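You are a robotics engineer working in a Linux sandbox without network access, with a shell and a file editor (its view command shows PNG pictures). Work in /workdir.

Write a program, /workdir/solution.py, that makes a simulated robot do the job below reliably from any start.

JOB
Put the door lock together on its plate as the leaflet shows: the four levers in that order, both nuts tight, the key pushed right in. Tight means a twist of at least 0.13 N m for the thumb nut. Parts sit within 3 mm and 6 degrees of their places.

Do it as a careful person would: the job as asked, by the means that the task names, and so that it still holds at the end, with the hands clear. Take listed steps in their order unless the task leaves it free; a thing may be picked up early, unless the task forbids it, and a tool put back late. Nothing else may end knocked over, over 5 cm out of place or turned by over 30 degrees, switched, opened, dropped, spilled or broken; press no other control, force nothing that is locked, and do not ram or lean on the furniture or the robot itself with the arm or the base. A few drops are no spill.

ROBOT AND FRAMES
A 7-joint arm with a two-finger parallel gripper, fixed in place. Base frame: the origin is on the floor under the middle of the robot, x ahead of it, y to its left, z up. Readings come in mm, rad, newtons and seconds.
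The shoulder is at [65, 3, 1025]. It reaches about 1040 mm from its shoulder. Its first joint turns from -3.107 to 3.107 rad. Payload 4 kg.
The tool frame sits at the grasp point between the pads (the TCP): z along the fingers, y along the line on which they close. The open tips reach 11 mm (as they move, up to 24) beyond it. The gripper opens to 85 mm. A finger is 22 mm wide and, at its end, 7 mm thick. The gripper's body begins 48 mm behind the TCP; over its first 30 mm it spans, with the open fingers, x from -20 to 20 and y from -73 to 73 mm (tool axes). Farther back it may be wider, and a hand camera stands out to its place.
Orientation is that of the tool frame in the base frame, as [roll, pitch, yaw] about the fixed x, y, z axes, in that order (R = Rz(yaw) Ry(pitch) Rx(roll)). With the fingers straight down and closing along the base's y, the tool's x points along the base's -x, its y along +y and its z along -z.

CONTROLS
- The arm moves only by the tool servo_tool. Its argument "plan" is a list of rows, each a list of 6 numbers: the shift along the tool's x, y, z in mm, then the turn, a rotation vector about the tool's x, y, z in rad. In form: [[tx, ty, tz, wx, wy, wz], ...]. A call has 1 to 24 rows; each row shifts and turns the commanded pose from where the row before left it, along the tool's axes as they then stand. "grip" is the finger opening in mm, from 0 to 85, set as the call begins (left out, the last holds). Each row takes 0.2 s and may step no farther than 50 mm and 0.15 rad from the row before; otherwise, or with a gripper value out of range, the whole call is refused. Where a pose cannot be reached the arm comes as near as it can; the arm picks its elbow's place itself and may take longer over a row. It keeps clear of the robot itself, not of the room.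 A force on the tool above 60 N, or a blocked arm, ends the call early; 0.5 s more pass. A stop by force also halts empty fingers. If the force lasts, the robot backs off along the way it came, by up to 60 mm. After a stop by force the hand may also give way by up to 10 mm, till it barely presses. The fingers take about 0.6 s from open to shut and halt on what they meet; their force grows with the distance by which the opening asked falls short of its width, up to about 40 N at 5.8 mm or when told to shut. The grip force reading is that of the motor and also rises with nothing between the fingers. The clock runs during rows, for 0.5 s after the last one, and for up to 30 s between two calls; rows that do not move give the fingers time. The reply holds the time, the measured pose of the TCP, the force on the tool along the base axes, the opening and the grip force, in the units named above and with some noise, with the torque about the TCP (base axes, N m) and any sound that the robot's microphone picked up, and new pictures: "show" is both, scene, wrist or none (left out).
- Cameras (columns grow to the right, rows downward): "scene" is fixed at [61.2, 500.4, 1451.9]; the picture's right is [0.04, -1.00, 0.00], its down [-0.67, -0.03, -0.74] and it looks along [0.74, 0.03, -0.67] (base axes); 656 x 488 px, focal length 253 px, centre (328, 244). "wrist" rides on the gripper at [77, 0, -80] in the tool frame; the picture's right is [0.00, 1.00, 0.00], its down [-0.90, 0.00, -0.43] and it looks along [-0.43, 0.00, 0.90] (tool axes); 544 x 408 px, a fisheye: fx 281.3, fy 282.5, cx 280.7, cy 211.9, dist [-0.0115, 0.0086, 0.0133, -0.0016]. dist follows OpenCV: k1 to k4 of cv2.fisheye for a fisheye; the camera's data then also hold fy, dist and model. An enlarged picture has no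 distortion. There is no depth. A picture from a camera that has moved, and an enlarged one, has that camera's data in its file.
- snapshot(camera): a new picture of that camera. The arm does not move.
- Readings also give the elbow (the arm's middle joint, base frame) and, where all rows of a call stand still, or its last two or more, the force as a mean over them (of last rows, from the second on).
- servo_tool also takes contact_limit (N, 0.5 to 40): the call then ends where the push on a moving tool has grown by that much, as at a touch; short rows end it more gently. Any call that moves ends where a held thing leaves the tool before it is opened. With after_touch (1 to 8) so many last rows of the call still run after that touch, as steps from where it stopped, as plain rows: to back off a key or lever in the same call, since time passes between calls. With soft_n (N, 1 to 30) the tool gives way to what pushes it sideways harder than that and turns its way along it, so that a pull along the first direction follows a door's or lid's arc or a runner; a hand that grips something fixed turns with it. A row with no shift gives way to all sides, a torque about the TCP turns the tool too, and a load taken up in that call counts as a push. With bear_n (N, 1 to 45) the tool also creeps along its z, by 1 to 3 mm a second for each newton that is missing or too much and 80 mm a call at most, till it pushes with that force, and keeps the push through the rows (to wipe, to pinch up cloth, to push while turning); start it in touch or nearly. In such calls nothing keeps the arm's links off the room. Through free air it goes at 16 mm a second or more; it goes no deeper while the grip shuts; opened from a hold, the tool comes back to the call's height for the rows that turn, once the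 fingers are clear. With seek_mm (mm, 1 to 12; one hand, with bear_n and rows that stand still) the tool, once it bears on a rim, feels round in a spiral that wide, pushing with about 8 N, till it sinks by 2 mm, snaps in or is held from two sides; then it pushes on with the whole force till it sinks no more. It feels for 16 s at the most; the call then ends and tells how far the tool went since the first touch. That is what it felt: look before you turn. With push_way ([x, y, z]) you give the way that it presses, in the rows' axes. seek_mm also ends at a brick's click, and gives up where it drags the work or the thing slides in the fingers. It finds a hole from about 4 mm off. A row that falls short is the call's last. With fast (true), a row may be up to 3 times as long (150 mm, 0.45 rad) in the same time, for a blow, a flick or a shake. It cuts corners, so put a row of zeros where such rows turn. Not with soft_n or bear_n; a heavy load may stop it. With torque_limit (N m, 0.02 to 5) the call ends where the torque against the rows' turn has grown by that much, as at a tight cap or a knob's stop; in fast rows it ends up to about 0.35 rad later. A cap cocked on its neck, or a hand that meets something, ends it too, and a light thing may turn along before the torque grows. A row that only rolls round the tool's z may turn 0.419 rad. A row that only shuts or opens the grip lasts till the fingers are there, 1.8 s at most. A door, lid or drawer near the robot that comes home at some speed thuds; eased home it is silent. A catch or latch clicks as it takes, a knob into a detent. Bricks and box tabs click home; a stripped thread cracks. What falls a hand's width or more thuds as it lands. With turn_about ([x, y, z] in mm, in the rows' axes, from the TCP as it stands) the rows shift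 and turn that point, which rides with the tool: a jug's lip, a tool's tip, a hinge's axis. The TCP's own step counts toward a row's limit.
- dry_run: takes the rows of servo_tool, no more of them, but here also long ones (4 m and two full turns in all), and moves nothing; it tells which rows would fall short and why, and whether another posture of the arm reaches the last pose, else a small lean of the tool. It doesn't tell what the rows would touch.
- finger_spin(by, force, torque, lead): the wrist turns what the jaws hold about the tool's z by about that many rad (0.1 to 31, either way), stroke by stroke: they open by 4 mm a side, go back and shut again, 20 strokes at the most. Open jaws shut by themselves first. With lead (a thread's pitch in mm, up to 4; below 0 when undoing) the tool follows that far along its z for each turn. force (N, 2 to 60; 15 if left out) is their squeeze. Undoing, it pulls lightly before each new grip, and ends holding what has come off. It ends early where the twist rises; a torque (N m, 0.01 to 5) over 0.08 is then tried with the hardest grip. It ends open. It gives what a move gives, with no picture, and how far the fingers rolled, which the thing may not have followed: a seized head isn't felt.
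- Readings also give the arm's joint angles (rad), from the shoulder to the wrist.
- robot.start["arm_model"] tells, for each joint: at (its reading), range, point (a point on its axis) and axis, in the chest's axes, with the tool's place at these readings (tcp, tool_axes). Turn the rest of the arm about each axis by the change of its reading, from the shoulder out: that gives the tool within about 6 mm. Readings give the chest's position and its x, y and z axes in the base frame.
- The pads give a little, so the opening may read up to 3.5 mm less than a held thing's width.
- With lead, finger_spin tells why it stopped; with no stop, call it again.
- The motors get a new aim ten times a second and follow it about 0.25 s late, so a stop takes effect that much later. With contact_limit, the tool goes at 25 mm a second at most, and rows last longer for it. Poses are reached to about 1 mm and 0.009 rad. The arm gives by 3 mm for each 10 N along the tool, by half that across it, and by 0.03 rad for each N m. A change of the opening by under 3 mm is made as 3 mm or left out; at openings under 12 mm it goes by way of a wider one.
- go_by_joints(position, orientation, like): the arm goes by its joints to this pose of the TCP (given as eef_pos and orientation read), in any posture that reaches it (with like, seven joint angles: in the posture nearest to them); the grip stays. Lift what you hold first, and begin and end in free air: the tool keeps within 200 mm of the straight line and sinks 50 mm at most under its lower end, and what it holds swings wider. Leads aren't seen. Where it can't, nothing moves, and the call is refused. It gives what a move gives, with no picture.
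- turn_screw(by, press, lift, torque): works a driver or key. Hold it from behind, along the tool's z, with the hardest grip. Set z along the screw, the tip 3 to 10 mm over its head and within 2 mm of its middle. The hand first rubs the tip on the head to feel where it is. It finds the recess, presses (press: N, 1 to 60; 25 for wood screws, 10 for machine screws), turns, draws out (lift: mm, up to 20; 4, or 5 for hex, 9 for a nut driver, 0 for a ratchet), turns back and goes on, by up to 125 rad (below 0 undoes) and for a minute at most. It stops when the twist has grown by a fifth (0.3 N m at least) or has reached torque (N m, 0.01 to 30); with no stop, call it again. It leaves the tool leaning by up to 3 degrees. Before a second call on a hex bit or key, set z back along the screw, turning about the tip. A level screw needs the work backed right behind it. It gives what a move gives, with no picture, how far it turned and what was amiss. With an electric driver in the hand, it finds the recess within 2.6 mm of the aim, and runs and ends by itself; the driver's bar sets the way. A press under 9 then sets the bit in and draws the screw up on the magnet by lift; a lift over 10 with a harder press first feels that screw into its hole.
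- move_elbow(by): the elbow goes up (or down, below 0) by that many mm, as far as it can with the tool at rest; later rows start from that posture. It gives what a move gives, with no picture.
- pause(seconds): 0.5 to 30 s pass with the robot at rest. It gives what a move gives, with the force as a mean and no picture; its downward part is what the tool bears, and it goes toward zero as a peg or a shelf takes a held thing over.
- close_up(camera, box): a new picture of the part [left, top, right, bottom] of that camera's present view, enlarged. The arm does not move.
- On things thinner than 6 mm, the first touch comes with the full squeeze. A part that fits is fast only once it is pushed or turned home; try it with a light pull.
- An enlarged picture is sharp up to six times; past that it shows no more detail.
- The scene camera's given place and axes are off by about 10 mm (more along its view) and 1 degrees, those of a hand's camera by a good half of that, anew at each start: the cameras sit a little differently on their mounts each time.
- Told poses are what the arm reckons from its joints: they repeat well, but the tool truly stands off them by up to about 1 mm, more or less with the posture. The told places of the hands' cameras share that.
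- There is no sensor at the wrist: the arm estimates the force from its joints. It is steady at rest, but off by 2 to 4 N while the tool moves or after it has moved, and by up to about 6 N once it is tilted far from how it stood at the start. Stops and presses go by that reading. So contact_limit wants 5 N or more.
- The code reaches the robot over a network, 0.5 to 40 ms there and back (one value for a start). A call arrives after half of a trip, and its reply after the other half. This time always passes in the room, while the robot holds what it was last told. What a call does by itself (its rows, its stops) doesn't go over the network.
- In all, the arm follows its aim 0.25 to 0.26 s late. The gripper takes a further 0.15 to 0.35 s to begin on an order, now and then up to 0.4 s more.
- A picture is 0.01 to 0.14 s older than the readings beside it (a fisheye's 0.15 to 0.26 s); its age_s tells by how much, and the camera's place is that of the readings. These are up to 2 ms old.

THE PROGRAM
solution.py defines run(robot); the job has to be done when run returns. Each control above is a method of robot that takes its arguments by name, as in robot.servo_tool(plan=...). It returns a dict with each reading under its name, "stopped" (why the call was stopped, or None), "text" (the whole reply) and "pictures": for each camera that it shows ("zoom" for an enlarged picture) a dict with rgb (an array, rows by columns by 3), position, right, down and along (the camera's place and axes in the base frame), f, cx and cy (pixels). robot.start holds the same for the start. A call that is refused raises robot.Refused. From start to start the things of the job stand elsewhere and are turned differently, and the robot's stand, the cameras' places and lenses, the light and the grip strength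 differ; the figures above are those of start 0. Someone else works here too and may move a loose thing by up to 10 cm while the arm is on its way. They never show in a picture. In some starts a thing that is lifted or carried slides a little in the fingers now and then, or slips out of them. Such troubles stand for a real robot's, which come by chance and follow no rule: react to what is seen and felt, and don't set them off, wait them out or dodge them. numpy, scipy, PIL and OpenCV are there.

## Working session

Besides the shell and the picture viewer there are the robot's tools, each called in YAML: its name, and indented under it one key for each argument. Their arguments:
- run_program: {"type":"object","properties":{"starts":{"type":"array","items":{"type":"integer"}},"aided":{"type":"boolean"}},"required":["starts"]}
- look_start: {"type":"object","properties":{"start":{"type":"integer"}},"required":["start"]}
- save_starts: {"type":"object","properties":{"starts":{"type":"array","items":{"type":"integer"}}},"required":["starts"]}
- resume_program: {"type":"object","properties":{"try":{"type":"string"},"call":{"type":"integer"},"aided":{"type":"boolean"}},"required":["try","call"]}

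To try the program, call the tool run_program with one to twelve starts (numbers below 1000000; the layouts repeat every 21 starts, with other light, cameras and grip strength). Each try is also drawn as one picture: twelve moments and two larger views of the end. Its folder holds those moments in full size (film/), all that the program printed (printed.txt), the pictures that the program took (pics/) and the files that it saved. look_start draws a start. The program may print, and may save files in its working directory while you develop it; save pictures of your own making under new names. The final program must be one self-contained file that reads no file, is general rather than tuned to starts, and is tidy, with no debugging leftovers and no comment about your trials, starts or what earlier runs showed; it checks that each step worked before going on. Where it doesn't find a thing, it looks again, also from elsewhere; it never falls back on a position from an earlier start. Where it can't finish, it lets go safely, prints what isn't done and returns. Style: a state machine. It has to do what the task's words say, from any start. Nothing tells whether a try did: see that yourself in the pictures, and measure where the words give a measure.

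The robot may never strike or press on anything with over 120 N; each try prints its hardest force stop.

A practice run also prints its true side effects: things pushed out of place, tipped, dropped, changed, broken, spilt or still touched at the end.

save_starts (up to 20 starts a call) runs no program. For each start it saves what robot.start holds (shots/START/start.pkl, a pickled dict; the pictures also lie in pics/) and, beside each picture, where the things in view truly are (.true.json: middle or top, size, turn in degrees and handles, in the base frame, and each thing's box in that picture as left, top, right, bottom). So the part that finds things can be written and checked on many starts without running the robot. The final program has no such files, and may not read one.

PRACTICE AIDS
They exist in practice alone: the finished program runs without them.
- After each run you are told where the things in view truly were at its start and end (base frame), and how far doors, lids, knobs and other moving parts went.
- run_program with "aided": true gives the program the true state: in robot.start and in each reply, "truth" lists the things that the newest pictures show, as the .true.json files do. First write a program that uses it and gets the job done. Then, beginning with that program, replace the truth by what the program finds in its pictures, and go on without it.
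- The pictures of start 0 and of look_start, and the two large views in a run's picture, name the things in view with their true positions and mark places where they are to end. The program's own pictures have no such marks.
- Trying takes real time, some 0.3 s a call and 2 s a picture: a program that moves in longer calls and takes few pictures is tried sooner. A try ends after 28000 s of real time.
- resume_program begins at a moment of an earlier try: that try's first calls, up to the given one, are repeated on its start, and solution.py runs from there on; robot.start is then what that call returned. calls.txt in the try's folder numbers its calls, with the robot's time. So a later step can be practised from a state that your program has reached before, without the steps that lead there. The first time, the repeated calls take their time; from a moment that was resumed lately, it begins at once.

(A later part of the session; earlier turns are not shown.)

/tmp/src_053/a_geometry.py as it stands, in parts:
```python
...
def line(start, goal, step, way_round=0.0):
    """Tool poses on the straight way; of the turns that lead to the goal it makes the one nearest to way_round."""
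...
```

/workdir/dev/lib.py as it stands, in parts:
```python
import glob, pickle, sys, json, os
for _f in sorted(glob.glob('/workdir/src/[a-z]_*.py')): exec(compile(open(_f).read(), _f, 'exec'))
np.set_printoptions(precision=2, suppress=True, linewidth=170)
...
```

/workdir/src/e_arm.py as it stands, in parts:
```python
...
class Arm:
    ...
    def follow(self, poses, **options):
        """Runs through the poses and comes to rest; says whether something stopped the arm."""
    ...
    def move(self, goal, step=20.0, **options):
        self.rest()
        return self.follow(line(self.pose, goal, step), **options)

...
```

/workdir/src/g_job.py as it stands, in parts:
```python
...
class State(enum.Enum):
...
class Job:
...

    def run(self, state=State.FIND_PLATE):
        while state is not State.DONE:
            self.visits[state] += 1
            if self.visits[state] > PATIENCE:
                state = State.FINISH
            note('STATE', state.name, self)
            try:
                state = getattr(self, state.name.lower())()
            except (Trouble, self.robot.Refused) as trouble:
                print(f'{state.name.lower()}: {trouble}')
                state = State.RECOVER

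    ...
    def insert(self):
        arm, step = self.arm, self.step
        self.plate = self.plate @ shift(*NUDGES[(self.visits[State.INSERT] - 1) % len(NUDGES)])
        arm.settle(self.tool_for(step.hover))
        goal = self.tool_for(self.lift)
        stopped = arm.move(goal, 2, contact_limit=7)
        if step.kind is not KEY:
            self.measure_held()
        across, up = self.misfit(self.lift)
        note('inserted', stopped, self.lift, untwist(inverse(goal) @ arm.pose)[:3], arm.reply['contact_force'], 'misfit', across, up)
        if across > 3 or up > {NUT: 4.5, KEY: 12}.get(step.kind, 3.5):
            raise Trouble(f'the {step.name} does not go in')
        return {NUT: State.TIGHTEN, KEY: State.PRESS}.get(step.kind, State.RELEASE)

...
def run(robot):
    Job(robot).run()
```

```bash
cd /workdir && cat src/d_parts.py src/e_arm.py
```

```text
# ----------------------------------------------------------------------------------------- the parts

Grasp = collections.namedtuple('Grasp', 'cost pose width')
Step = collections.namedtuple('Step', 'name kind seat hover lifts')
TILTS = (0, 10, -10, 20, -20, 30, -30, 40, -40, 45, -45, 48, -48, 52, -52, 57, -57)
EVERY_WAY, ALL_ROUND = (sorted(range(-180, 180, step), key=abs) for step in (15, 5))
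UPRIGHT, LYING, FLIPPED = np.eye(4), turn('y', 90), turn('y', 180)


def facing(x, y, z, yaws, roll=0):
    """Frames at a point of a part whose y axes are lines that the fingers may close along."""
    return [shift(x, y, z) @ turn('x', roll) @ turn('z', yaw) for yaw in yaws]


def pinches(cost, frames, width, face, lowest, tilts=TILTS, offsets=(0,), quarters=(0, 2)):
    """Grasps whose pads close on the origin of a frame, in the part's frame; the more they cover, the less they cost.

    face holds half the length and half the height of what the part offers to a pad, quarters the sides of that
    face that may be uppermost, and lowest the heights over its lower edge that the fingertips may reach down to.
    """
    across, back = np.meshgrid(np.arange(-10.75, 11, 0.5), np.arange(0.25, 36, 0.5))
    pad = np.c_[across.ravel(), np.zeros(across.size), finger_reach(width) - back.ravel()]
    sure = (np.abs(across.ravel()) < 10) & (back.ravel() > 0.5)
    grasps = []
    for quarter, tilt in itertools.product(quarters, tilts):
        x, _, z = carry(turn('y', tilt) @ DOWN, pad).T
        length, height = face[::(-1) ** quarter]
        for (rank, low), offset in itertools.product(enumerate(lowest), offsets):
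            rise = low + 0.3 - height - z.min()
            level = np.abs(z + rise) < height
            aside = offset - x[level].sum() / max(level.sum(), 1)
            area = (level & sure & (np.abs(x + aside) < length)).sum() / 4
            pose = turn('y', 90 * quarter) @ shift(aside, 0, rise) @ turn('y', tilt) @ DOWN
            grasps += [Grasp(cost + abs(tilt) / 10 + rank / 2 + abs(offset) / 6 + 50 / area, frame @ pose, width)
                       for frame in frames if area > 1.2]
    return grasps


def askew(diameter, length, lowest):
    """Grasps of last resort, at any angle to a lying cylinder, for when it has rolled against something."""
    grasps = []
    for skew in range(-80, 91, 10):
        frames = [shift(z=length / 2) @ turn('z', yaw) @ turn('x', skew) for yaw in (0, 180)]
        width = diameter * np.cos(np.radians(skew)) + length * abs(np.sin(np.radians(skew)))
        grasps += pinches(60, frames, width, (3, 3), lowest, offsets=(0, 5, -5), quarters=(1, 3))
    return grasps


class Kind:
    """A sort of part: how it looks, how it may lie and how it may be taken.

    tint is its colour against the bench's, within spread, and outline its rough shape from above.  rests holds
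    the turns in which it may be put down, the best first, each with the lean from which it falls back into it.
    twin leads to the pose that is easiest to mistake for its own, and leans holds the turns in which it lies
    about as long as it has not fallen.
    """

    def __init__(self, name, shape, tint, spread, outline, grasps, rests, twin, leans=(UPRIGHT,), is_round=False):
        self.name, self.shape, self.tint, self.spread, self.outline = name, shape, np.array(tint), spread, outline
        self.grasps = sorted(grasps, key=lambda grasp: grasp.cost)
        self.rests, self.twin, self.leans, self.is_round = rests, twin, leans, is_round
        self.corners = shape.boxes.corners()
        self.middle, self.size = (self.corners.min(0) + self.corners.max(0)) / 2, np.ptp(self.corners, axis=0)
        self.is_flat = self.size[0] > 2 * self.size[2]

    def mismatch(self, tints):
        return np.linalg.norm((tints - self.tint) / self.spread, axis=-1)

    def misfit(self, pose, ideal):
        """How far the part's extremities are from where they should be: across and up."""
        points = np.array([[0, 0, 0], 2 * self.middle]) if self.is_round else self.corners
        miss = carry(pose, points) - carry(ideal, points)
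        return np.linalg.norm(miss[:, :2], axis=1).max(), max(miss[:, 2], key=abs)

    def laid(self, rotation, place):
        """The pose in which the part, turned like this, has its lowest point level with the place and its middle over it."""
        pose = shift(*(place - carry(rotation, self.middle))) @ rotation
        return raised(pose, place[2] - carry(pose, self.corners)[:, 2].min())

    def guesses(self, place, yaw):
        """Poses in which the part may lie on this place, pointing about this way."""
        yaws = [yaw] if self.is_round else yaw + np.add.outer((0, 180), (0, -5, 5, -10, 10)).ravel()
        return [self.laid(turn('z', angle) @ lean, place) for lean in self.leans for angle in yaws]

    def tumbles(self, place, like=None):
        """Poses in which the part may have come to lie on this place after a fall, or those that point like this one."""
        pitches = (0, 15, -15, 30, -30) + (() if self.is_flat else (50, -50)) + (70, -70, 90, -90) * self.is_round
        rolls = (0,) if self.is_round else sorted((0, 15, -15, 180, *range(30, 180, 30), *range(-30, -180, -30)), key=abs)
        turns = [turn('z', yaw) @ turn('y', pitch) @ turn('x', roll) @ (UPRIGHT if self.is_flat else LYING)
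                 for pitch in pitches for roll in rolls
                 for yaw in np.arange(0, 360, 360 / np.ceil(0.65 * max(*self.size, 30) * np.cos(np.radians(pitch))))]
        length = 0 if self.is_flat else 2
        return [self.laid(rotation, place) for rotation in turns if like is None or abs(rotation[:3, length] @ like[:3, length]) > 0.82]

    def squared(self, pose, way):
        """A round part's pose, spun about its axis so that its y axis points this way."""
        x, y, _ = way @ pose[:3, :3]
        return pose @ turn('z', np.degrees(np.arctan2(-x, y))) if self.is_round and np.hypot(x, y) > 0.1 else pose

    def squeezed(self, held):
        """A part's pose in the tool's frame once the pads have turned its flat sides square to them."""
        side, middle = max(held[:3, :3].T, key=lambda axis: abs(axis[1])), carry(held, self.middle)
        return shift(*middle) @ swing(side, np.array([0, np.sign(side[1]), 0])) @ shift(*-middle) @ held if self.is_flat else held

    def releases(self, held, width, rest, limit):
        """How a part held like this can be let go over a level top at the origin, to end in this rest: (cost, lean, tool)."""
        held, hand = self.squared(held, np.array([0, 1, 0])), open_hand(width, 2, 0.5).corners()
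        righting, resting = untwist(swing((rest @ inverse(held))[:3, 2], -UP)), self.laid(rest, np.zeros(3))
        for lean in np.unique(np.minimum(np.linspace(0, limit, 11), np.degrees(np.linalg.norm(righting)))):
            pose = self.laid(twist(unit(righting) * np.radians(lean)) @ rest, np.zeros(3))
            foot = self.corners[carry(pose, self.corners)[:, 2].argmin()]
            tool = shift(*(carry(resting, foot) - carry(pose, foot))[:2]) @ pose @ inverse(held)
            lift, slant = max(0.5, 0.2 - carry(tool, hand)[:, 2].min()), angle_between(tool[:3, 2], -UP)
            if lift < 12 and slant < 88:
                yield (lean / 20) ** 2 + lift / 2 + slant / 15, lean, raised(tool, lift)


class Thing:
    """A part and where it is."""

    def __init__(self, kind, pose, share=1.0, fallen=False):
        self.kind, self.pose, self.share, self.fallen = kind, pose, share, fallen

    @property
    def boxes(self):
        return self.kind.shape.boxes.at(self.pose)

    @property
    def middle(self):
        return carry(self.pose, self.kind.middle)


def lever(name, belly, gate, tint, spread):
    grasps = pinches(3, facing(27.5, 0, 1.5, (90, -90)), 75, (4, 1.5), (-4, -2.8, -1.7, -0.6, -0.1), range(-55, 56, 5),
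                     (0, 2, -2, 4, -4), range(4))
    for cost, place in ((0, 34), (1, 29), (1, 39), (2, 24), (2, 44), (3, 8), (4, 3), (3, 59), (4, 62)):
        bulge = belly * (20 < place < 48)
        for extra, lowest in ((0, (-2, -1.2)), (2, (-0.5, -0.1, 0.3))):
            grasps += pinches(cost + extra, facing(place, -bulge / 2, 1.5, (0, 180)), 21 + bulge, (8, 1.5), lowest)
    for place in (30, 15, 45, 0, 58):
        grasps += pinches(3, facing(place, 0, 1.5, (0, 180), 90), 3, (8, 10), (8, 14), quarters=range(4))
    leans = [turn(*lean) for lean in (('x', 0), ('x', 27), ('x', -27), ('y', 10), ('y', -10))]
    return Kind(name, lever_shape(belly, gate), tint, spread, rounded(-37, 37, 11, 3), grasps,
                ((UPRIGHT, 75), (FLIPPED, 45)), shift(z=3) @ DOWN, leans)


def bolt():
    grasps = pinches(2, facing(90, 0, 9, (90, -90)), 36, (10, 4), (0, 2), TILTS[:7], (0, 6, -6), (0, 1, 3))
    for (cost, place, top), (extra, yaw) in itertools.product(((0, 64, 4), (0.5, 72, 13), (1, 84, 13), (1.5, 98, 13), (3, 45, 4)),
                                                              ((0, 180), (1.5, 0))):
        grasps += pinches(cost + extra, facing(place, 0, top / 2, [yaw]), 20.8, (10, top / 2), (0.7, -0.5) if top == 4 else (1.5, 4))
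    for place, top in ((90, 13), (55, 4), (25, 4)):
        grasps += pinches(3, facing(place, 0, top / 2, (0, 180), 90), top, (10, 10), (6, 12))
    return Kind('bolt', bolt_shape(), (-0.14, 0.34, 0.25), (0.15, 0.16, 0.8), rounded(-60, 60, 10.5, 1), grasps,
                ((UPRIGHT, 75), (FLIPPED, 30)), shift(z=13) @ DOWN)


def cover():
    grasps = [grasp for x, roll in itertools.product((0, 15, -15, 30, -30), (0, 8, -8, 16, -16))
              for grasp in pinches(abs(x) / 12 + abs(roll), facing(x, 0, 12.5, (0, 180), roll), 58, (20, 12.5), (6, 13))]
    grasps += pinches(3, facing(0, 0, 12.5, (0, 180), 90), 25, (40, 29), (40,))
    return Kind('cover', cover_shape(), (-0.72, 0.1, -0.65), (0.25, 0.25, 0.7), rounded(-57, 57, 29, 3), grasps,
                ((UPRIGHT, 60), (FLIPPED, 30)), turn('z', 180))


def sleeve():
    grasps = pinches(0, facing(0, 0, 11, ALL_ROUND), 14, (3, 11), (7, 3, 12), offsets=(0, 7, -7, 13, -13), quarters=[0])
    grasps += pinches(0, facing(0, 0, 11, EVERY_WAY), 14, (3, 11), (-3, -1.5, 0.5), TILTS[:9], (0, 5, -5), (1, 3))
    grasps += pinches(3, facing(0, 0, 11, (0, 180), 90), 22, (5, 5), (-1, 2), quarters=(1, 3)) + askew(14, 22, (-3, -1))
    return Kind('sleeve', sleeve_shape(), (0.04, -0.5, -0.1), (0.09, 0.28, 1.2), circle(0, 0, 8), grasps,
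                ((UPRIGHT, 8), (LYING, 30), (inverse(LYING), 30), (FLIPPED, 8)), UPRIGHT, is_round=True)


def nut():
    grasps = pinches(0, facing(0, 0, 6.75, ALL_ROUND), 19, (3, 6.75), (2.5, 5), offsets=(0, 6, -6))
    grasps += pinches(0, facing(0, 0, 6.75, EVERY_WAY), 19, (3, 6.75), (-4.5, -2, 0), quarters=(1, 3))
    grasps += pinches(3, facing(0, 0, 8, (0, 180), 90), 16, (4, 4), (-3, 0), quarters=(1, 3)) + askew(19, 15, (-4, -1))
    return Kind('nut', nut_shape(), (0.03, -0.4, 0.15), (0.09, 0.22, 1.0), circle(0, 0, 10), grasps,
                ((UPRIGHT, 22), (LYING, 22), (inverse(LYING), 22), (FLIPPED, 22)), shift(z=14) @ DOWN, is_round=True)


def key():
    grasps = pinches(0, facing(0, 0, 55, (0, 180)), 3.4, (10, 12), (3,), TILTS[:7], quarters=range(4))
    grasps += pinches(3, facing(0, 0, 54, (90, -90)), 26, (1.7, 4), (-4, -8), quarters=(0, 2))
    for roll in (0, 7, -7, 14, -14, 20, -20):
        frames = facing(0, 0, 55, (90 + roll, roll - 90))
        grasps += pinches(1 + abs(roll) / 10, frames, 26, (1.7, 4), (-4, -3.2, -2.4, -1.6, -0.9, -0.3), quarters=(1, 3))
    grasps += pinches(15, facing(0, 0, 28, EVERY_WAY), 6.6, (1.5, 6), (-3, -2), TILTS[:5], quarters=(1, 3))
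    for middle, width, skews in ((55, 26, range(-60, 61, 15)), (28, 10, range(-30, 31, 15)), (33.5, 67, [90])):
        frames = [frame @ turn('x', skew) for skew in skews for frame in facing(0, 0, middle, (90, -90))]
        grasps += pinches(60, frames, width, (1.7, 3), (-2.4, -0.9), offsets=(0, 5, -5), quarters=(1, 3))
    return Kind('key', key_shape(), (-0.14, 0.34, 0.2), (0.15, 0.2, 0.9), circle(0, 0, 8), grasps,
                ((turn('x', -90), 75), (turn('x', 90), 45)), turn('z', 180))


BOLT, COVER, SLEEVE, NUT, KEY = bolt(), cover(), sleeve(), nut(), key()
LEVERS = (lever('brass lever', 2, 45.1, (0.03, -0.4, 0.05), (0.08, 0.17, 0.7)),
          lever('blued lever', 5, 45.7, (-0.52, 0.85, -0.45), (0.25, 0.3, 0.9)),
          lever('copper lever', 4, 46.3, (0.48, -0.4, -0.5), (0.17, 0.25, 0.8)),
          lever('black lever', 3, 46.9, (-0.15, 0.35, -1.0), (0.15, 0.2, 0.5)))
KINDS = (BOLT, COVER) + LEVERS + (NUT, SLEEVE, KEY)
SIDES = ('left', 'right')
STEPS = ([Step('bolt', BOLT, shift(*PINS[0][:2]), 27, (0.5, 7))]
         + [Step(kind.name, kind, shift(*PINS[0][:2], height), 27 - height, (1, 16.5 - height))
            for height, kind in zip((4, 7, 10, 13), LEVERS)]
         + [Step(side + ' sleeve', SLEEVE, shift(*stud), 41, (1, 8)) for side, stud in zip(SIDES, STUDS)]
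         + [Step('cover', COVER, shift(), 41, (0.3, 3))]
         + [Step(side + ' nut', NUT, shift(*stud, 25), 16, (3, 4)) for side, stud in zip(SIDES, STUDS)]
         + [Step('key', KEY, shift(*BUSH, 1.5), 31, (2, 3))])


# ------------------------------------------------------------------------------------------- the arm

STILL = [0.0] * 6


class Trouble(Exception):
    """A step did not go as planned."""


def camera_of(data):
    pose = shift(*data['position'])
    pose[:3, :3] = Rotation.from_matrix(np.c_[data['right'], data['down'], data['along']]).as_matrix()
    return pose


class Arm:
    """Moves the tool, takes pictures, and knows which poses the arm reaches with its elbow up."""

    def __init__(self, robot):
        self.robot, self.lens, self.offset = robot, robot.start['pictures']['wrist'], np.zeros(3)
        self.note(robot.start)
        self.told_mount = self.mount = inverse(self.pose) @ camera_of(self.lens)
        model = robot.start['arm_model']
        points = np.array(model['point']) + robot.start['chest position']
        self.shoulder = np.r_[points[0, :2], points[1, 2]]
        self.upper, self.fore = np.linalg.norm(points[3] - points[1]), np.linalg.norm(points[5] - points[3])
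        self.hand = np.linalg.norm(np.array(model['tcp']) + robot.start['chest position'] - points[5])
        self.limits, self.missed = np.array(model['range']), []

    def rest(self):
        """The arm lags behind its aim and pictures behind the readings, so it has to have stood still for a moment."""
        if not self.rested:
            self.note(self.robot.pause(seconds=1.0))
            self.rested = True

    def note(self, reply):
        self.reply, self.rested = reply, False
        self.pose = shift(*(reply['eef_pos'] + self.offset))
        self.pose[:3, :3] = Rotation.from_euler('xyz', reply['orientation']).as_matrix()
        self.opening = float(np.clip(reply['grip_width'], 0, 85))
        return reply

    def wrist(self, pose):
        return pose[:3, 3] - self.hand * pose[:3, 2]

    def joints_for(self, pose, spare=0.1):
        """Joint angles with the elbow up, or None where they don't leave this much to spare or the arm failed to go twice."""
        if spare and sum(np.linalg.norm(self.wrist(pose) - self.wrist(goal)) < 70 for goal in self.missed) > 1:
            return None
        wrist = self.wrist(pose) - self.shoulder
        distance = np.linalg.norm(wrist)
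        bend = (distance ** 2 - self.upper ** 2 - self.fore ** 2) / (2 * self.upper * self.fore)
        if not np.cos(self.limits[3, 1] - 0.05 - spare) < bend < np.cos(0.28 + spare):
            return None
        elbow, base = np.arccos(bend), np.arctan2(wrist[1], wrist[0])
        lean = np.arccos(wrist[2] / distance) - np.arctan2(self.fore * np.sin(elbow), self.upper + self.fore * bend)
        rest = (turn('y', -np.degrees(lean + elbow)) @ turn('z', -np.degrees(base)) @ pose @ turn('z', 180))[:3, :3]
        joints = np.array([base, lean, 0, elbow, -np.arctan2(rest[1, 2], rest[0, 2]), np.arccos(np.clip(rest[2, 2], -1, 1)),
                           -np.arctan2(rest[2, 1], -rest[2, 0])])
        within = (np.abs(joints) < self.limits[:, 1] - spare)[[0, 1, 5]].all()
        return joints if within and joints[5] * np.cos(joints[4]) > -0.15 - (0.1 - spare) else None

    def at_ease(self, pose):
        """Whether the arm reaches the pose with its wrist well bent."""
        joints = self.joints_for(pose)
        return joints is not None and joints[5] * np.cos(joints[4]) > 0.15

    def contorted(self):
        joints = self.reply['joint angles']
        return abs(joints[2]) > 1.1 or self.at_ease(self.pose) and (joints[5] < 0 or abs(joints[4]) > 2.2)

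    def bearing(self, point):
        return np.degrees(np.arctan2(*(point - self.shoulder)[1::-1]))

    def turn_to(self, goal):
        """By how many degrees the tool has to swivel to get to this pose, the way round that its last joint allows."""
        joints = self.reply['joint angles']
        sides = [self.bearing(self.wrist(pose)) for pose in (self.pose, goal)]
        wound = sides[0] + np.degrees(joints[6] + joints[4] * np.cos(joints[5]))
        return sides[1] + wrap(swivel(goal) - sides[1]) - wound - wrap(swivel(self.pose) - wound)

    def follow(self, poses, **options):
        """Runs through the poses and comes to rest; says whether something stopped the arm."""
        rows = [untwist(inverse(a) @ b).tolist() for a, b in zip([self.pose] + poses, poses)]
        rows += [] if 'contact_limit' in options else [STILL] * 6
        for first in range(0, len(rows), 24):
            if self.note(self.robot.servo_tool(plan=rows[first:first + 24], **options))['stopped']:
                return True
        self.rested = 'contact_limit' not in options
        return False

    def move(self, goal, step=20.0, **options):
        self.rest()
        return self.follow(line(self.pose, goal, step), **options)

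    def settle(self, goal):
        """Takes out what is left between the tool and its goal."""
        for _ in range(4):
            self.rest()
            error = untwist(inverse(self.pose) @ goal)
            if np.linalg.norm(error / (0.35, 0.35, 0.6, 0.007, 0.007, 0.007)) < 1:
                return
            if self.move(goal):
                raise Trouble('the arm was stopped')

    def grip(self, opening):
        self.note(self.robot.servo_tool(plan=[STILL] * 6, grip=float(opening)))
        self.rested = True

    def lookout(self, bearing):
        """A pose in free air from which the camera looks out at this bearing."""
        return shift(*self.shoulder) @ turn('z', bearing) @ shift(340, 0, 20) @ turn('y', -40) @ DOWN

    def unwind(self):
        """Goes by the joints into the usual posture, at a lookout close by."""
        for side, height in itertools.product((0, 25, -25), (0, 50)):
            goal = raised(self.lookout(self.bearing(self.pose[:3, 3]) + side), height)
            angles = Rotation.from_matrix(goal[:3, :3]).as_euler('xyz')
            with contextlib.suppress(self.robot.Refused):
                self.note(self.robot.go_by_joints(position=goal[:3, 3].tolist(), orientation=angles.tolist(),
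                                                  like=self.joints_for(goal, 0.0).tolist()))
                return

    def raise_elbow(self):
        if abs(self.reply['joint angles'][2]) > 0.3:
            self.note(self.robot.move_elbow(by=120))

    def picture(self, data):
        """Takes in a picture, and brings the tool's told place into line with the camera's."""
        tool = camera_of(data) @ inverse(self.told_mount)
        error = (tool - self.pose)[:3, 3]
        self.offset, self.pose = self.offset + error, shift(*error) @ self.pose
        return Picture(data, tool, self.opening, self.mount)

    def true_up(self, pictures, offsets):
        """Splits the offsets between the told places of camera and tool into a level one and one that belongs to the mount."""
        rows = np.concatenate([np.c_[np.eye(3, 2), picture.tool[:3, :3]] for picture in pictures])
        error = shift(*np.linalg.lstsq(rows, np.ravel(offsets), rcond=None)[0][2:])
        self.told_mount, self.mount = error @ self.told_mount, error @ self.mount
        self.snapshot()

    def snapshot(self):
        self.rest()
        return self.picture(self.robot.snapshot(camera='wrist')['pictures']['wrist'])

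    def close_up(self, points):
        """An enlarged picture of the room that these points span."""
        self.rest()
        lens = Picture(self.lens, self.pose, self.opening, self.mount)
        pixels = np.clip(lens.project(points), 0, lens.size)
        half = min(max(np.ptp(pixels, axis=0).max() / 2 + 4, lens.size[0] / 12), 165)
        middle = (pixels.min(0) + pixels.max(0)) / 2
        box = np.r_[np.clip(middle - half, 0, lens.size - 40), np.clip(middle + half, 40, lens.size)]
        return self.picture(self.robot.close_up(camera='wrist', box=[int(side) for side in box])['pictures']['zoom'])
```

```bash
cd /workdir && cat src/f_bench.py; sed -n 272,300p src/g_job.py
```

```text
# ----------------------------------------------------------------------- moving and looking at the bench

SIGHTS = ((0.3, 0.05), (-0.3, 0.5), (-0.3, 0.05), (0.3, 0.5), (0.0, 0.75), (0.6, 0.3), (-0.6, 0.3), (0.0, -0.3))
GOOD_FIT = 0.55
AT_REST, ANYHOW = (3, 3, 3, 12, 8, 4), (4, 4, 10, 12, 10, 6)


class Bench:
    """What is known of the bench, and how to move over it and look at it."""

    def __init__(self, arm):
        self.arm = arm
        self.lock, self.level, self.fixed, self.wood = None, None, Boxes(), np.zeros(3)
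        self.loose, self.built, self.mirages, self.carried = [], [], [], None

    def settle_on(self, lock):
        self.lock, self.level, self.fixed = lock, lock[2, 3] + BENCH, (furniture() + PLATE.boxes).at(lock)

    def obstacles(self, without=None):
        return sum((thing.boxes for thing in self.loose + self.built if thing is not without), self.fixed)

    def blockers(self, without=None):
        return self.obstacles(without).grown(-1.5)

    def body(self):
        """All that moves with the tool, in the tool's frame."""
        return fingers(self.arm.opening) + WRIST + (self.carried.boxes if self.carried else Boxes())

    def clearance(self, pose, body, obstacles, spare=0.1):
        return -np.inf if self.arm.joints_for(pose, spare) is None else body.at(pose).gap(obstacles)

    def route(self, goal, step, margin=8.0):
        """The poses along the shortest of a few ways that keep clear of everything, also of parts that were moved."""
        arm, start, body, obstacles = self.arm, self.arm.pose, self.body(), self.obstacles()
        ends = [(pose, body.at(pose).gap(obstacles) - 0.5) for pose in (start, goal)]
        strays = Boxes.of((*BENCH_TOP[0], *BENCH_TOP[1], BENCH, BENCH + 22)).at(self.lock)
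        way_round = arm.turn_to(goal)

        def clear(poses, obstacles, growth):
            return all(self.clearance(pose, body, obstacles, 0.0)
                       >= min([margin] + [least + growth * np.linalg.norm(pose[:3, 3] - end[:3, 3]) for end, least in ends])
                       for pose in poses[::-1])

        def exits(end):
            home = unit((arm.shoulder - end[:3, 3]) * (1, 1, 0))
            poses = [end] + [raised(end, height) for height in (20, 40, 65, 95, 130)]
            poses += [end @ shift(z=-back) for back in (30, 60, 100, 150)]
            poses += [shift(*(home * back)) @ raised(end, height) for back, height in ((60, 30), (100, 80), (150, 150))]
            return [pose for pose in poses if clear(line(end, pose, 12), obstacles, 0)]

        ways = [[start, a, b, goal] for a, b in itertools.product(exits(start), exits(goal))]
        ways.sort(key=lambda way: np.linalg.norm(np.diff([pose[:3, 3] for pose in way], axis=0), axis=1).sum())
        for _, a, b, _ in ways:
            if clear(line(a, b, 12, way_round), obstacles + strays, 0.3):
                return line(start, a, step) * (a is not start) + line(a, b, step, way_round) + line(b, goal, step) * (b is not goal)
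        raise Trouble('there is no free way')

    def travel(self, goal):
        arm, step = self.arm, 18 if self.carried else 30
        arm.raise_elbow()
        arm.rest()
        if arm.contorted():
            note('UNWIND', arm.reply['joint angles'])
            arm.follow(self.route(shift(*(arm.lookout(arm.bearing(arm.pose[:3, 3])) - arm.pose)[:3, 3]) @ arm.pose, step))
            arm.unwind()
            arm.rest()
        for _ in range(2):
            if arm.follow(self.route(goal, step)):
                break
            if np.linalg.norm(arm.pose[:3, 3] - goal[:3, 3]) < 4:
                return
        arm.missed.append(goal)
        raise Trouble(arm.reply['stopped'] or 'the arm fell short')

    def viewpoint(self, target, sight, distance, yaws=None):
        """A tool pose from which the camera sees the target along this sight, which is given in the lock's frame."""
        arm, body, obstacles = self.arm, self.body(), self.obstacles()
        sight = self.lock[:3, :3] @ unit(np.r_[sight, -1.0])
        present = heading(arm.pose) - heading(self.lock)
        yaws = yaws or sorted(range(0, 360, 30), key=lambda yaw: abs(wrap(yaw - present)))
        for share, yaw in itertools.product((0, 0.5, 1, 1.5), yaws):
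            pose = (twist(share * untwist(swing(-UP, sight))) @ turn('z', heading(self.lock)) @ turn('x', 12 * share ** 2)
                    @ turn('z', yaw) @ DOWN)
            pose[:3, 3] = target - distance * sight - pose[:3, :3] @ arm.mount[:3, 3]
            x, y, z = sight @ pose[:3, :3]
            if -0.1 < -x / z < 0.5 and abs(y / z) < 0.5 and arm.at_ease(pose) and self.clearance(pose, body, obstacles) > 15:
                return pose
        return None

    def overlook(self):
        picture = self.arm.snapshot()
        view = BenchView(picture, self.lock)
        self.wood = view.wood
        return picture, view

    def scan(self):
        """Looks round from where the arm stands and brings the list of loose parts up to date."""
        picture, view = self.overlook()
        candidates = [(kind, score, pose) for kind in KINDS if self.wanted(kind)
                      for score, pose in view.candidates(kind, 0.25, 8 if kind.is_round else 3)]
        for thing in list(self.loose):
            shows = any(kind is thing.kind and np.linalg.norm((pose[:3, 3] - thing.middle)[:2]) < 14 for kind, _, pose in candidates)
            if not shows and self.in_plain_view(picture, thing) and self.look_at(thing)[0] < GOOD_FIT:
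                self.loose.remove(thing)
        for kind, _, pose in sorted(candidates, key=lambda item: (item[0].is_round, -item[1])):
            spot = Boxes.of((-2, 2, -2, 2, -12, 12)).at(pose)
            known = [thing for thing in self.loose + self.built if thing.share > 0.75]
            if (angle_between(pose[:3, 3] - view.eye, -UP) < 36 and self.missing(kind, 0.75)
                    and all(spot.gap(thing.boxes) > 2 for thing in known)):
                self.examine(kind, kind.guesses(np.r_[pose[:2, 3], self.level + (5 if kind in LEVERS else 1)], heading(pose)))

    def search(self, kind, last):
        """Looks from where the arm stands for a part that may lie anyhow: where its colour shows, and where it was last."""
        view = self.overlook()[1]
        for spot in [pose[:3, 3] for _, pose in view.candidates(kind, 0.15, 8)] + [last]:
            if self.missing(kind, 0.8) and angle_between(spot - view.eye, -UP) < 36:
                self.examine(kind, kind.tumbles(self.ground(view.eye, spot)), fallen=True)

    def ground(self, eye, point):
        """The place on the bench, or on what stands there, of a part that shows toward this point."""
        obstacles, patch = self.obstacles(), np.mgrid[-8:9:8, -8:9:8, 20:21].reshape(3, -1).T
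        for height in self.level + np.arange(70, 0, -3):
            place = eye + (point - eye) * (height - eye[2]) / (point[2] - eye[2])
            floor = max(np.median(obstacles.floors(place + patch)), self.level)
            if height < floor + 10:
                return np.r_[place[:2], floor]

    def in_plain_view(self, picture, thing):
        corners = thing.boxes.grown(2).corners()
        corners = corners[corners[:, 2] > thing.middle[2]]
        return (picture.shows(corners, self.blockers(thing)).all()
                and angle_between(thing.middle - picture.camera[:3, 3], -UP) < 32)

    def look_at(self, thing):
        """How well, and in which pose, a part shows close to where it is thought to be."""
        picture = self.arm.close_up(thing.boxes.grown(10).corners())
        share, pose = locate(thing.kind, [picture], [thing.pose], 4, self.blockers(thing), (1.5, 1.5, 0.2, 0.3, 0.3, 1))
        note('last look', share, untwist(inverse(thing.pose) @ pose))
        keep('last', thing.kind, [picture], pose)
        return share, pose

    def wanted(self, kind):
        """How many parts of this kind should lie about."""
        return sum(step.kind is kind for step in STEPS[len(self.built) + bool(self.carried):])

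    def things(self, kind):
        return [thing for thing in self.loose if thing.kind is kind]

    def missing(self, kind, least=0.0):
        return sum(thing.share > least for thing in self.things(kind)) < self.wanted(kind)

    def coloured(self, kind, pictures, pose, blockers):
        """Whether the colour within the outline is the kind's rather than another's."""
        tints = [picture.tint_of(kind.shape, pose, blockers) - self.wood for picture in pictures]
        return any(kind.mismatch(seen) < 1 + min(other.mismatch(seen) for other in KINDS) for seen in tints)

    def examine(self, kind, guesses, fallen=False):
        """Takes a close look at a place and notes the part if it is there."""
        picture = self.arm.close_up(carry(np.array(guesses), kind.shape.boxes.grown(18).corners()).reshape(-1, 3))
        radius, prior = (np.clip(0.35 * kind.size.max(), 14, 30), ANYHOW) if fallen else (14, AT_REST)
        share, pose = locate(kind, [picture], guesses, radius, self.blockers(), prior)
        ray, sunk = carry(pose, kind.middle) - picture.camera[:3, 3], self.level - carry(pose, kind.corners)[:, 2].min()
        thing = Thing(kind, shift(*(ray * max(sunk, 0) / ray[2])) @ pose, share, fallen)
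        note('examine', kind.name, len(guesses), share, self.show(pose), self.coloured(kind, [picture], pose, self.blockers()), truth(kind, pose))
        keep('examine', kind, [picture], pose)
        if share < GOOD_FIT or fallen and (share < 0.62 or not self.coloured(kind, [picture], pose, self.blockers())):
            return
        alike = [other for other in self.loose + self.built + self.mirages if not fallen or kind.mismatch(other.kind.tint) < 2]
        rivals = [other for other in alike if thing.boxes.grown(-1.2).gap(other.boxes.grown(-1.2)) < 0
                  or other.kind is kind and np.linalg.norm(other.middle - thing.middle) < 10]
        if all(other.share < share for other in rivals):
            self.loose = [other for other in self.loose if other not in rivals] + [thing]
            if len(self.things(kind)) > self.wanted(kind):
                self.loose.remove(min(self.things(kind), key=lambda other: other.share))

    def show(self, pose):
        local = inverse(self.lock) @ pose
        return np.r_[local[:3, 3], Rotation.from_matrix(local[:3, :3]).as_euler('xyz', degrees=True)].round(1)

    def views_of(self, thing, count, margin):
        """Enlarged pictures of a part from different sides."""
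        pictures, used, outline = [], [], carry(thing.pose, thing.kind.shape.points)
        for sight in SIGHTS:
            if len(used) == count or any(np.hypot(*np.subtract(sight, other)) < 0.44 for other in used):
                continue
            pose = self.viewpoint(thing.middle, sight, 200)
            if pose is not None and self.blockers(thing).hide((pose @ self.arm.mount)[:3, 3], outline).mean() < 0.6:
                self.travel(pose)
                pictures.append(self.arm.close_up(thing.boxes.grown(margin).corners()))
                used.append(sight)
        return pictures

    def measure(self, thing, guesses):
        """Finds a loose part's exact pose; says whether it is there, and forgets it if it is not."""
        kind, blockers = thing.kind, self.blockers(thing)
        count, margin, radius, prior = (3, 18, 16, ANYHOW) if thing.fallen else (2, 12, 12, AT_REST)
        if thing.fallen:
            guesses = [shift(*(thing.middle - carry(pose, kind.middle))) @ pose for pose in kind.tumbles(thing.middle, thing.pose)]
        pictures = self.views_of(thing, count, margin)
        share, pose = locate(kind, pictures, [thing.pose] + guesses, radius, blockers, prior) if pictures else (0, thing.pose)
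        if pictures and share < 0.7:
            share, pose = best_of([(share, pose), locate(kind, pictures, [thing.pose], 2, blockers, prior)])
        if thing.fallen and share > GOOD_FIT:
            twins = [pose, pose @ kind.twin]
            if kind is NUT:
                twins = [max(twins, key=lambda twin: sum(picture.bore_at(twin, blockers) for picture in pictures))]
            share, pose = locate(kind, pictures, twins, 2, blockers, prior)
        note('measure', kind.name, share, self.show(pose), len(pictures), self.coloured(kind, pictures, pose, blockers), truth(kind, pose))
        keep('measure', kind, pictures, pose)
        if share > GOOD_FIT and self.coloured(kind, pictures, pose, blockers):
            thing.pose, thing.share = self.grounded(kind, pose), share + 0.3
            return True
        self.loose.remove(thing)
        self.mirages += [Thing(kind, thing.pose, min(thing.share + 0.05, 0.85))] * thing.fallen
        return False

    def confirm(self, kind, pose):
        """The part, noted as a loose one, if it is about in this pose; a key may have turned in its hole."""
        thing = Thing(kind, pose)
        self.loose.append(thing)
        spins = [pose @ turn('z', angle) for angle in range(-75, 76, 15) if kind is KEY]
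        return thing if self.measure(thing, spins) else None

    def in_keyhole(self, pose):
        tip = (inverse(self.lock @ shift(*BUSH)) @ pose)[:3, 3]
        return np.hypot(*tip[:2]) < 6 and tip[2] < 12 and angle_between(pose[:3, 2], UP) < 12

    def grounded(self, kind, pose):
        """The pose made exact where the part lies flat on the bench, and settled where it looks the same both ways round."""
        middle = carry(pose, kind.middle)
        if kind is SLEEVE and pose[:3, 2] @ (UP + 0.4 * unit(self.arm.shoulder - middle)) < 0:
            pose = pose @ shift(*2 * kind.middle) @ FLIPPED
        if kind is KEY and angle_between(pose[:3, 2], UP) < 12 and abs(wrap(heading(pose) - heading(self.lock))) > 90:
            pose = pose @ turn('z', 180)
        pose = kind.squared(pose, np.cross(UP, pose[:3, 2]))
        for rest, _ in kind.rests if kind is not KEY else ():
            up = pose[:3, :3] @ rest[2, :3]
            flat = kind.laid(swing(up, UP) @ pose, np.r_[middle[:2], self.level])
            if angle_between(up, UP) < (6 if kind.is_round else 2.5) and abs(carry(flat, kind.middle)[2] - middle[2]) < 1.3:
                return flat
        return pose

    def still_there(self):
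        """A last look at the part from close by; a poor one is overruled once the part was found in the same place again."""
        share, pose = self.bench.look_at(self.part)
        middle = self.part.middle
        if share > GOOD_FIT and np.linalg.norm(carry(pose, self.part.kind.middle) - middle) < 2.5:
            self.part.pose = pose
        elif np.linalg.norm(middle - self.doubted) > 2:
            print(f'the {self.part.kind.name} seems to have moved')
            self.doubted = middle
            return False
        return True

    def drag(self):
        """Presses the shut fingertips on the part and slides it along."""
        arm, bench, (tool, way) = self.arm, self.bench, self.plan
        note('drag', bench.show(tool), bench.lock[:3, :3].T @ way[-1], len(way))
        arm.grip(0)
        bench.travel(raised(tool, 25))
        if not self.still_there():
            return State.LOCATE
        lead, tool = shift(*-3 * unit(way[1])), raised(tool, -3)
        if arm.move(lead @ raised(tool, 6), 3, contact_limit=12):
            raise Trouble('the fingers met something')
        stopped = arm.follow(line(arm.pose, tool, 1.5) + [shift(*move) @ tool for move in way[1:]], contact_limit=30)
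        note('dragged', stopped, arm.reply['contact_force'])
        self.part.pose = shift(*((arm.pose - tool)[:3, 3] * (1, 1, 0))) @ self.part.pose
        arm.move(raised(arm.pose, 25), 4)
        return State.LOCATE
```

```bash
cd /workdir && cp -r src src_058 && cat > dev/final.py <<'E'
"""Builds the final program from src: drops the development-only lines."""
import glob, re, sys
text = ''.join(open(f).read() for f in sorted(glob.glob('/workdir/src/[a-z]_*.py')))
text = ''.join(l for l in text.splitlines(True) if not re.match(r'\s*(note|keep)\(', l))
text, n = re.subn(r'    def show\(self, pose\):\n.*\n.*\n\n', '', text); assert n == 1
a = 'def run(self, state=State.FIND_PLATE):\n'; assert a in text
text = text.replace(a, 'def run(self):\n        state = State.FIND_PLATE\n')
for a in ('stopped = arm.follow(line(arm.pose, tool, 1.5)', 'stopped = arm.move(goal, 2, contact_limit=7)'):
    assert a in text, a
    text = text.replace(a, a[len('stopped = '):])
open(sys.argv[1], 'w').write(text.rstrip('\n') + '\n')
E
python3 dev/final.py /tmp/final0.py && wc -l /tmp/final0.py && awk 'length>120' /tmp/final0.py | wc -l && awk 'length>130' /tmp/final0.py | wc -l; python3 -m pyflakes /tmp/final0.py; python3 -m black --version; python3 -m pycodestyle --version; grep -h -E '^bow|^check' runs/058_*/log.txt | grep bow; ls runs/058_start88 | grep -v -E 'keep|state'
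```

```text
1886 /tmp/final0.py
62
17
bow [263.88 -73.76 -22.86] -0.46 False
bow [-0.57  0.67 -3.41] 0.16 True
bow [265.19 -73.82 -22.7 ] -1.16 False
bow [-0.32  0.79 -1.81] -0.86 True
bow [264.03 -75.16 -23.11] -0.75 False
bow [-0.71  1.25 -2.27] -0.06 True
bow [264.38 -73.53 -23.86] -0.25 False
bow [ 1.84 -0.13 -1.9 ] 0.23 True
bow [264.62 -72.69 -23.38] -0.21 False
bow [-0.7   0.56 -1.63] -0.4 True
bow [265.1  -73.21 -22.79] -0.92 False
bow [-0.62  0.75 -2.24] -0.61 True
bow [263.76 -73.89 -23.57] 0.35 False
bow [264.03 -73.92 -23.38] -0.51 False
bow [-1.68 -1.83 -2.05] -0.41 True
bow [-1.38 -1.74 -1.7 ] -0.07 True
bow [264.67 -73.6  -23.42] -0.26 False
bow [-0.6   0.26 -1.97] -0.27 True
bow [263.93 -74.49 -22.84] -1.09 False
bow [-1.21 -5.03 -2.07] -0.73 True
bow [-0.77 -5.18 -0.87] -0.24 True
bow [-0.04  0.71 -1.93] 0.33 True
bow [262.18 -76.4  -23.91] -0.19 False
bow [-1.3   0.57 -2.75] 0.12 True
bow [264.65 -73.19 -22.86] -0.3 False
bow [-0.28  0.5  -1.07] -0.67 True
bow [264.63 -72.46 -22.48] -0.74 False
bow [ 78.03 -79.33 -75.45] 149.82 False
bow [ 114.07 -101.99  -75.86] 46.11 False
bow [ 114.07 -109.11  -74.54] 79.63 False
bow [-0.42  0.16 -0.98] -2.04 True
calls.txt
film
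film.png
log.txt
pics
printed.txt
solution.py
python3.13: No module named pyflakes
python3.13: No module named black
python3.13: No module named pycodestyle
```

View /workdir/runs/058_start88/film.png

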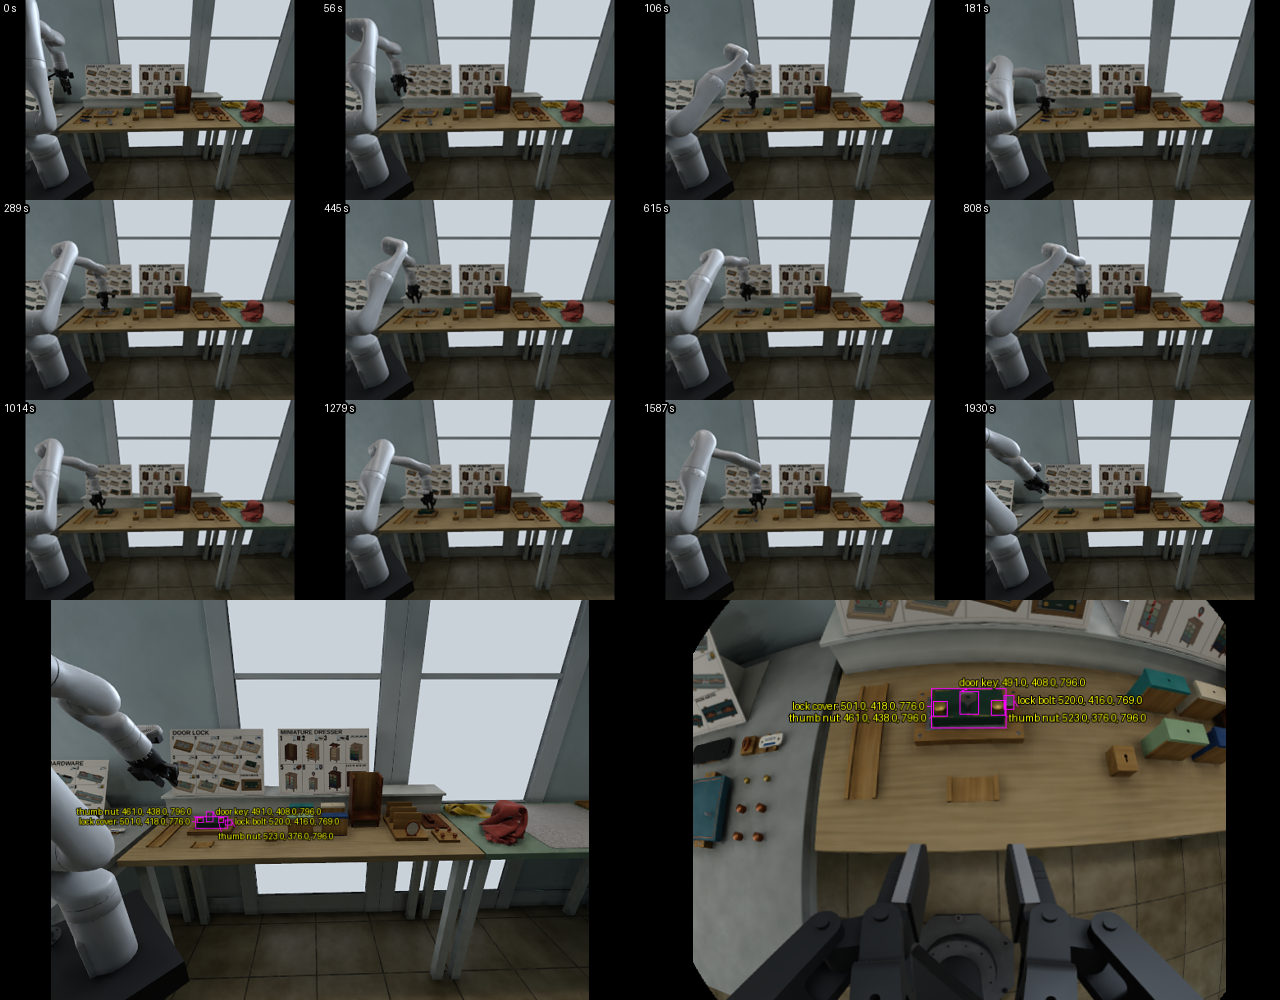

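```bash
cd /workdir && for f in src/[a-z]_*.py; do awk -v f=$(basename $f) 'length>120 && $0 !~ /^ *(note|keep)\(/ {print f":"NR": "$0}' $f; done; cat dev/sub.py
```

```text
b_models.py:116:     shape = Shape(Boxes.of((-5, 65, -10.5, 10.5, 0, 3), (-10, -5, -6, 6, 0, 3), (25, 43, -10.5 - belly, -10.5, 0, 3)), Boxes())
b_models.py:150:     return shape.rim(circle(0, 0, 9.55), 1, 2, spacing=1).rim(circle(0, 0, 9.55), 13.1, 1, spacing=1).rod(0, 0, 9.45, 1, 13.1, 1)
b_models.py:155:     boxes = Boxes.of((-13, 13, -1.7, 1.7, 48, 62), (-9, 9, -1.7, 1.7, 43, 67), (-3.3, 3.3, -3.3, 3.3, 0, 43), (-1.5, 1.5, -10, 0, 7, 17.5),
b_models.py:157:     solid = Boxes.of((-9, 9, -2.2, 2.2, 44, 53), (-2, 2, -10.4, 0, 6.6, 17.9)) + Boxes.post(0, 0, 5.3, 39.5, 43.5) + Boxes.post(0, 0, 3.7, 1, 40)
b_models.py:158:     shape = Shape(boxes, solid).wall(rounded(-13, 13, 12, 10), -1.6, 1.6, pose=bow, spacing=1, keep=lambda x, y: y > -11.5)
b_models.py:160:     shape.wall([(-9.9, 7), (-3.4, 7), (-3.4, 17.5), (-9.9, 17.5)], -1.5, 1.5, pose=side, spacing=0.7, keep=lambda x, y: abs(x + 6.7) < 3.1)
b_models.py:162:     return shape.wall(circle(0, 0, 5), 40, 43, spacing=1).rim(circle(0, 0, 2.2), 0, 5, spacing=0.7).rod(0, 0, 3.35, 2, 39, 1)
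b_models.py:170:     fixed = [(-900, 1200, -228, 140, BENCH - 40, BENCH - 0.7), (-280, 1200, 134, 400, BENCH, 87), (-280, 1200, 118, 400, 68, 87)]
b_models.py:171:     others = [(243, 287, -108, -64, BENCH, BENCH + 30)] + [(329, 700, y - 21, y + 21, BENCH, BENCH + 89) for y in (-56, 54)]
c_vision.py:63:         offset = steps[best + 2] + 0.25 * np.clip((before - after) / np.minimum(before - 2 * peak + after, -1e-6), -2, 2)
c_vision.py:73:         """Above zero if a dark bore shows in the underside of a nut in this pose, below if none does, zero if it is out of sight."""
c_vision.py:75:         if unit(pose[:3, 3] - self.camera[:3, 3]) @ pose[:3, 2] < 0.15 or not self.shows(carry(pose, axis), blockers).all():
c_vision.py:94:         """Slides each pose over its level plane to where the picture's edges suit it best; gives (score, pose) for each."""
c_vision.py:166: def fit_pose(shape, pictures, pose, prior, spans=(2.5, 2.0, 1.5, 1.0, 0.6, 0.5), blockers=Boxes(), pivot=None, start=None):
c_vision.py:197:         errors = [picture.project(carry(poses[0], marks), picture.tool @ mount) - pixels for picture, pixels in zip(pictures, seen)]
c_vision.py:211:               itertools.product((0, 3, -3), (0, 3, -3, 6, 9, 12), (0, 5, -5, 10, -10, 16, -16, 23, -23, 31, -31, 40, -40))]
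c_vision.py:216:         fit, share = fit_pose(shape, [picture], pose, (2.5, 1, 5, 1, 15, 1), blockers=blockers, pivot=pinch, start=slide)
c_vision.py:238:             masks.append(cv2.fillPoly(np.zeros((2 * size + 1,) * 2, np.uint8), [np.round(points * 16).astype(np.int32)], 1, shift=4))
c_vision.py:301:             score = cv2.filter2D(likeness, -1, inner / inner.sum() - outer / outer.sum(), borderType=cv2.BORDER_CONSTANT)
d_parts.py:76:         """The pose in which the part, turned like this, has its lowest point level with the place and its middle over it."""
d_parts.py:86:         """Poses in which the part may have come to lie on this place after a fall, or those that point like this one."""
d_parts.py:88:         rolls = (0,) if self.is_round else sorted((0, 15, -15, 180, *range(30, 180, 30), *range(-30, -180, -30)), key=abs)
d_parts.py:93:         return [self.laid(rotation, place) for rotation in turns if like is None or abs(rotation[:3, length] @ like[:3, length]) > 0.82]
d_parts.py:103:         return shift(*middle) @ swing(side, np.array([0, np.sign(side[1]), 0])) @ shift(*-middle) @ held if self.is_flat else held
d_parts.py:106:         """How a part held like this can be let go over a level top at the origin, to end in this rest: (cost, lean, tool)."""
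d_parts.py:149:     for (cost, place, top), (extra, yaw) in itertools.product(((0, 64, 4), (0.5, 72, 13), (1, 84, 13), (1.5, 98, 13), (3, 45, 4)),
d_parts.py:151:         grasps += pinches(cost + extra, facing(place, 0, top / 2, [yaw]), 20.8, (10, top / 2), (0.7, -0.5) if top == 4 else (1.5, 4))
d_parts.py:160:               for grasp in pinches(abs(x) / 12 + abs(roll), facing(x, 0, 12.5, (0, 180), roll), 58, (20, 12.5), (6, 13))]
e_arm.py:47:         """Joint angles with the elbow up, or None where they don't leave this much to spare or the arm failed to go twice."""
e_arm.py:58:         joints = np.array([base, lean, 0, elbow, -np.arctan2(rest[1, 2], rest[0, 2]), np.arccos(np.clip(rest[2, 2], -1, 1)),
e_arm.py:136:         """Splits the offsets between the told places of camera and tool into a level one and one that belongs to the mount."""
f_bench.py:41:                        >= min([margin] + [least + growth * np.linalg.norm(pose[:3, 3] - end[:3, 3]) for end, least in ends])
f_bench.py:55:                 return line(start, a, step) * (a is not start) + line(a, b, step, way_round) + line(b, goal, step) * (b is not goal)
f_bench.py:64:             arm.follow(self.route(shift(*(arm.lookout(arm.bearing(arm.pose[:3, 3])) - arm.pose)[:3, 3]) @ arm.pose, step))
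f_bench.py:82:             pose = (twist(share * untwist(swing(-UP, sight))) @ turn('z', heading(self.lock)) @ turn('x', 12 * share ** 2)
f_bench.py:86:             if -0.1 < -x / z < 0.5 and abs(y / z) < 0.5 and arm.at_ease(pose) and self.clearance(pose, body, obstacles) > 15:
f_bench.py:102:             shows = any(kind is thing.kind and np.linalg.norm((pose[:3, 3] - thing.middle)[:2]) < 14 for kind, _, pose in candidates)
f_bench.py:110:                 self.examine(kind, kind.guesses(np.r_[pose[:2, 3], self.level + (5 if kind in LEVERS else 1)], heading(pose)))
f_bench.py:113:         """Looks from where the arm stands for a part that may lie anyhow: where its colour shows, and where it was last."""
f_bench.py:168:         alike = [other for other in self.loose + self.built + self.mirages if not fallen or kind.mismatch(other.kind.tint) < 2]
f_bench.py:198:             guesses = [shift(*(thing.middle - carry(pose, kind.middle))) @ pose for pose in kind.tumbles(thing.middle, thing.pose)]
f_bench.py:200:         share, pose = locate(kind, pictures, [thing.pose] + guesses, radius, blockers, prior) if pictures else (0, thing.pose)
f_bench.py:229:         """The pose made exact where the part lies flat on the bench, and settled where it looks the same both ways round."""
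f_bench.py:239:             if angle_between(up, UP) < (6 if kind.is_round else 2.5) and abs(carry(flat, kind.middle)[2] - middle[2]) < 1.3:
g_job.py:69:             for _, pose in (found for error in (0, -20, 20) for found in plate_candidates(overview, PLATE_HEIGHT + error)):
g_job.py:111:             pose = bench.viewpoint(carry(bench.lock, np.array([x, -50, BENCH])), (-0.05, 0.05), 300, (0, 180, 30, 150, 90))
g_job.py:120:         """Looks for a part that fell or is missing: in its seat, where it was taken from, and then all over the bench."""
g_job.py:185:         for lift, seat in itertools.product(np.arange(*step.lifts, 0.7), seats or [step.seat @ turn('z', yaw) for yaw in yaws]):
g_job.py:222:         return [pose for pose in poses if all(self.bench.clearance(raised(pose, height), SHUT_HAND, obstacles) > 0 for height in (0, 25))]
g_job.py:225:         """The ways on which the part, pressed at this point, can slide over its floor, each with how awkward it and its end are."""
g_job.py:228:         least, begin = min(self.part.kind.shape.boxes.at(pose).gap(walls), 2), carry(inverse(lock) @ pose, self.part.kind.middle)[:2]
g_job.py:244:                     heapq.heappush(queue, (effort + np.hypot(dx, dy) * (2 - room / 15) / 100, cells + ((x + dx, y + dy),)))
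g_job.py:247:         """How to slide a part to where it is easier to take: the tool's pose on it and the shifts on the way, or None."""
g_job.py:251:         points = face.centres + (np.mgrid[-1:1:41j, -1:1:11j, :1].reshape(3, -1).T * (face.halves - 2.5)) @ face.axes[0].T
g_job.py:266:                 tool = next((tool for tool in tools if all(bench.clearance(shift(*move) @ tool, SHUT_HAND, obstacles) > 0 for move in way)), None)
g_job.py:269:                     best = min(best, (min(self.choose_grasp(part)[0], 60) + score - slides[0][0], (tool, way)), key=lambda item: item[0])
g_job.py:274:         """A last look at the part from close by; a poor one is overruled once the part was found in the same place again."""
g_job.py:331:             arm.move(self.tool_for(max((inverse(bench.lock @ self.seat) @ part.pose)[2, 3], 0) + 1), 1, contact_limit=15)
g_job.py:333:         lift = next((height for height in (12, 20, 28, 36) if part.boxes.at(shift(z=height)).gap(bench.obstacles()) > 3), 44)
g_job.py:366:                          if all(bench.clearance(raised(spot @ tool, height), hand, obstacles) > 0 for height in (0, 20)))
g_job.py:406:         share, seen = best_of(fit_held(carried.kind.shape, picture, arm.pose @ carried.pose @ turn('z', roll), pinch, self.bench.blockers())
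g_job.py:486:         """Pushes the key down onto the plate, leaning a trace toward its bit so that it does not rock when it is let go."""
def sub(f,a,b):
    f='/workdir/src/'+f if '/' not in f else f
    s=open(f).read(); assert s.count(a)==1,(f,s.count(a),a[:60]); open(f,'w').write(s.replace(a,b))
def between(f,a,b,new):
    f='/workdir/src/'+f if '/' not in f else f
    s=open(f).read(); i=s.index(a); j=s.index(b,i+1) if b else len(s); open(f,'w').write(s[:i]+new+s[j:])
```

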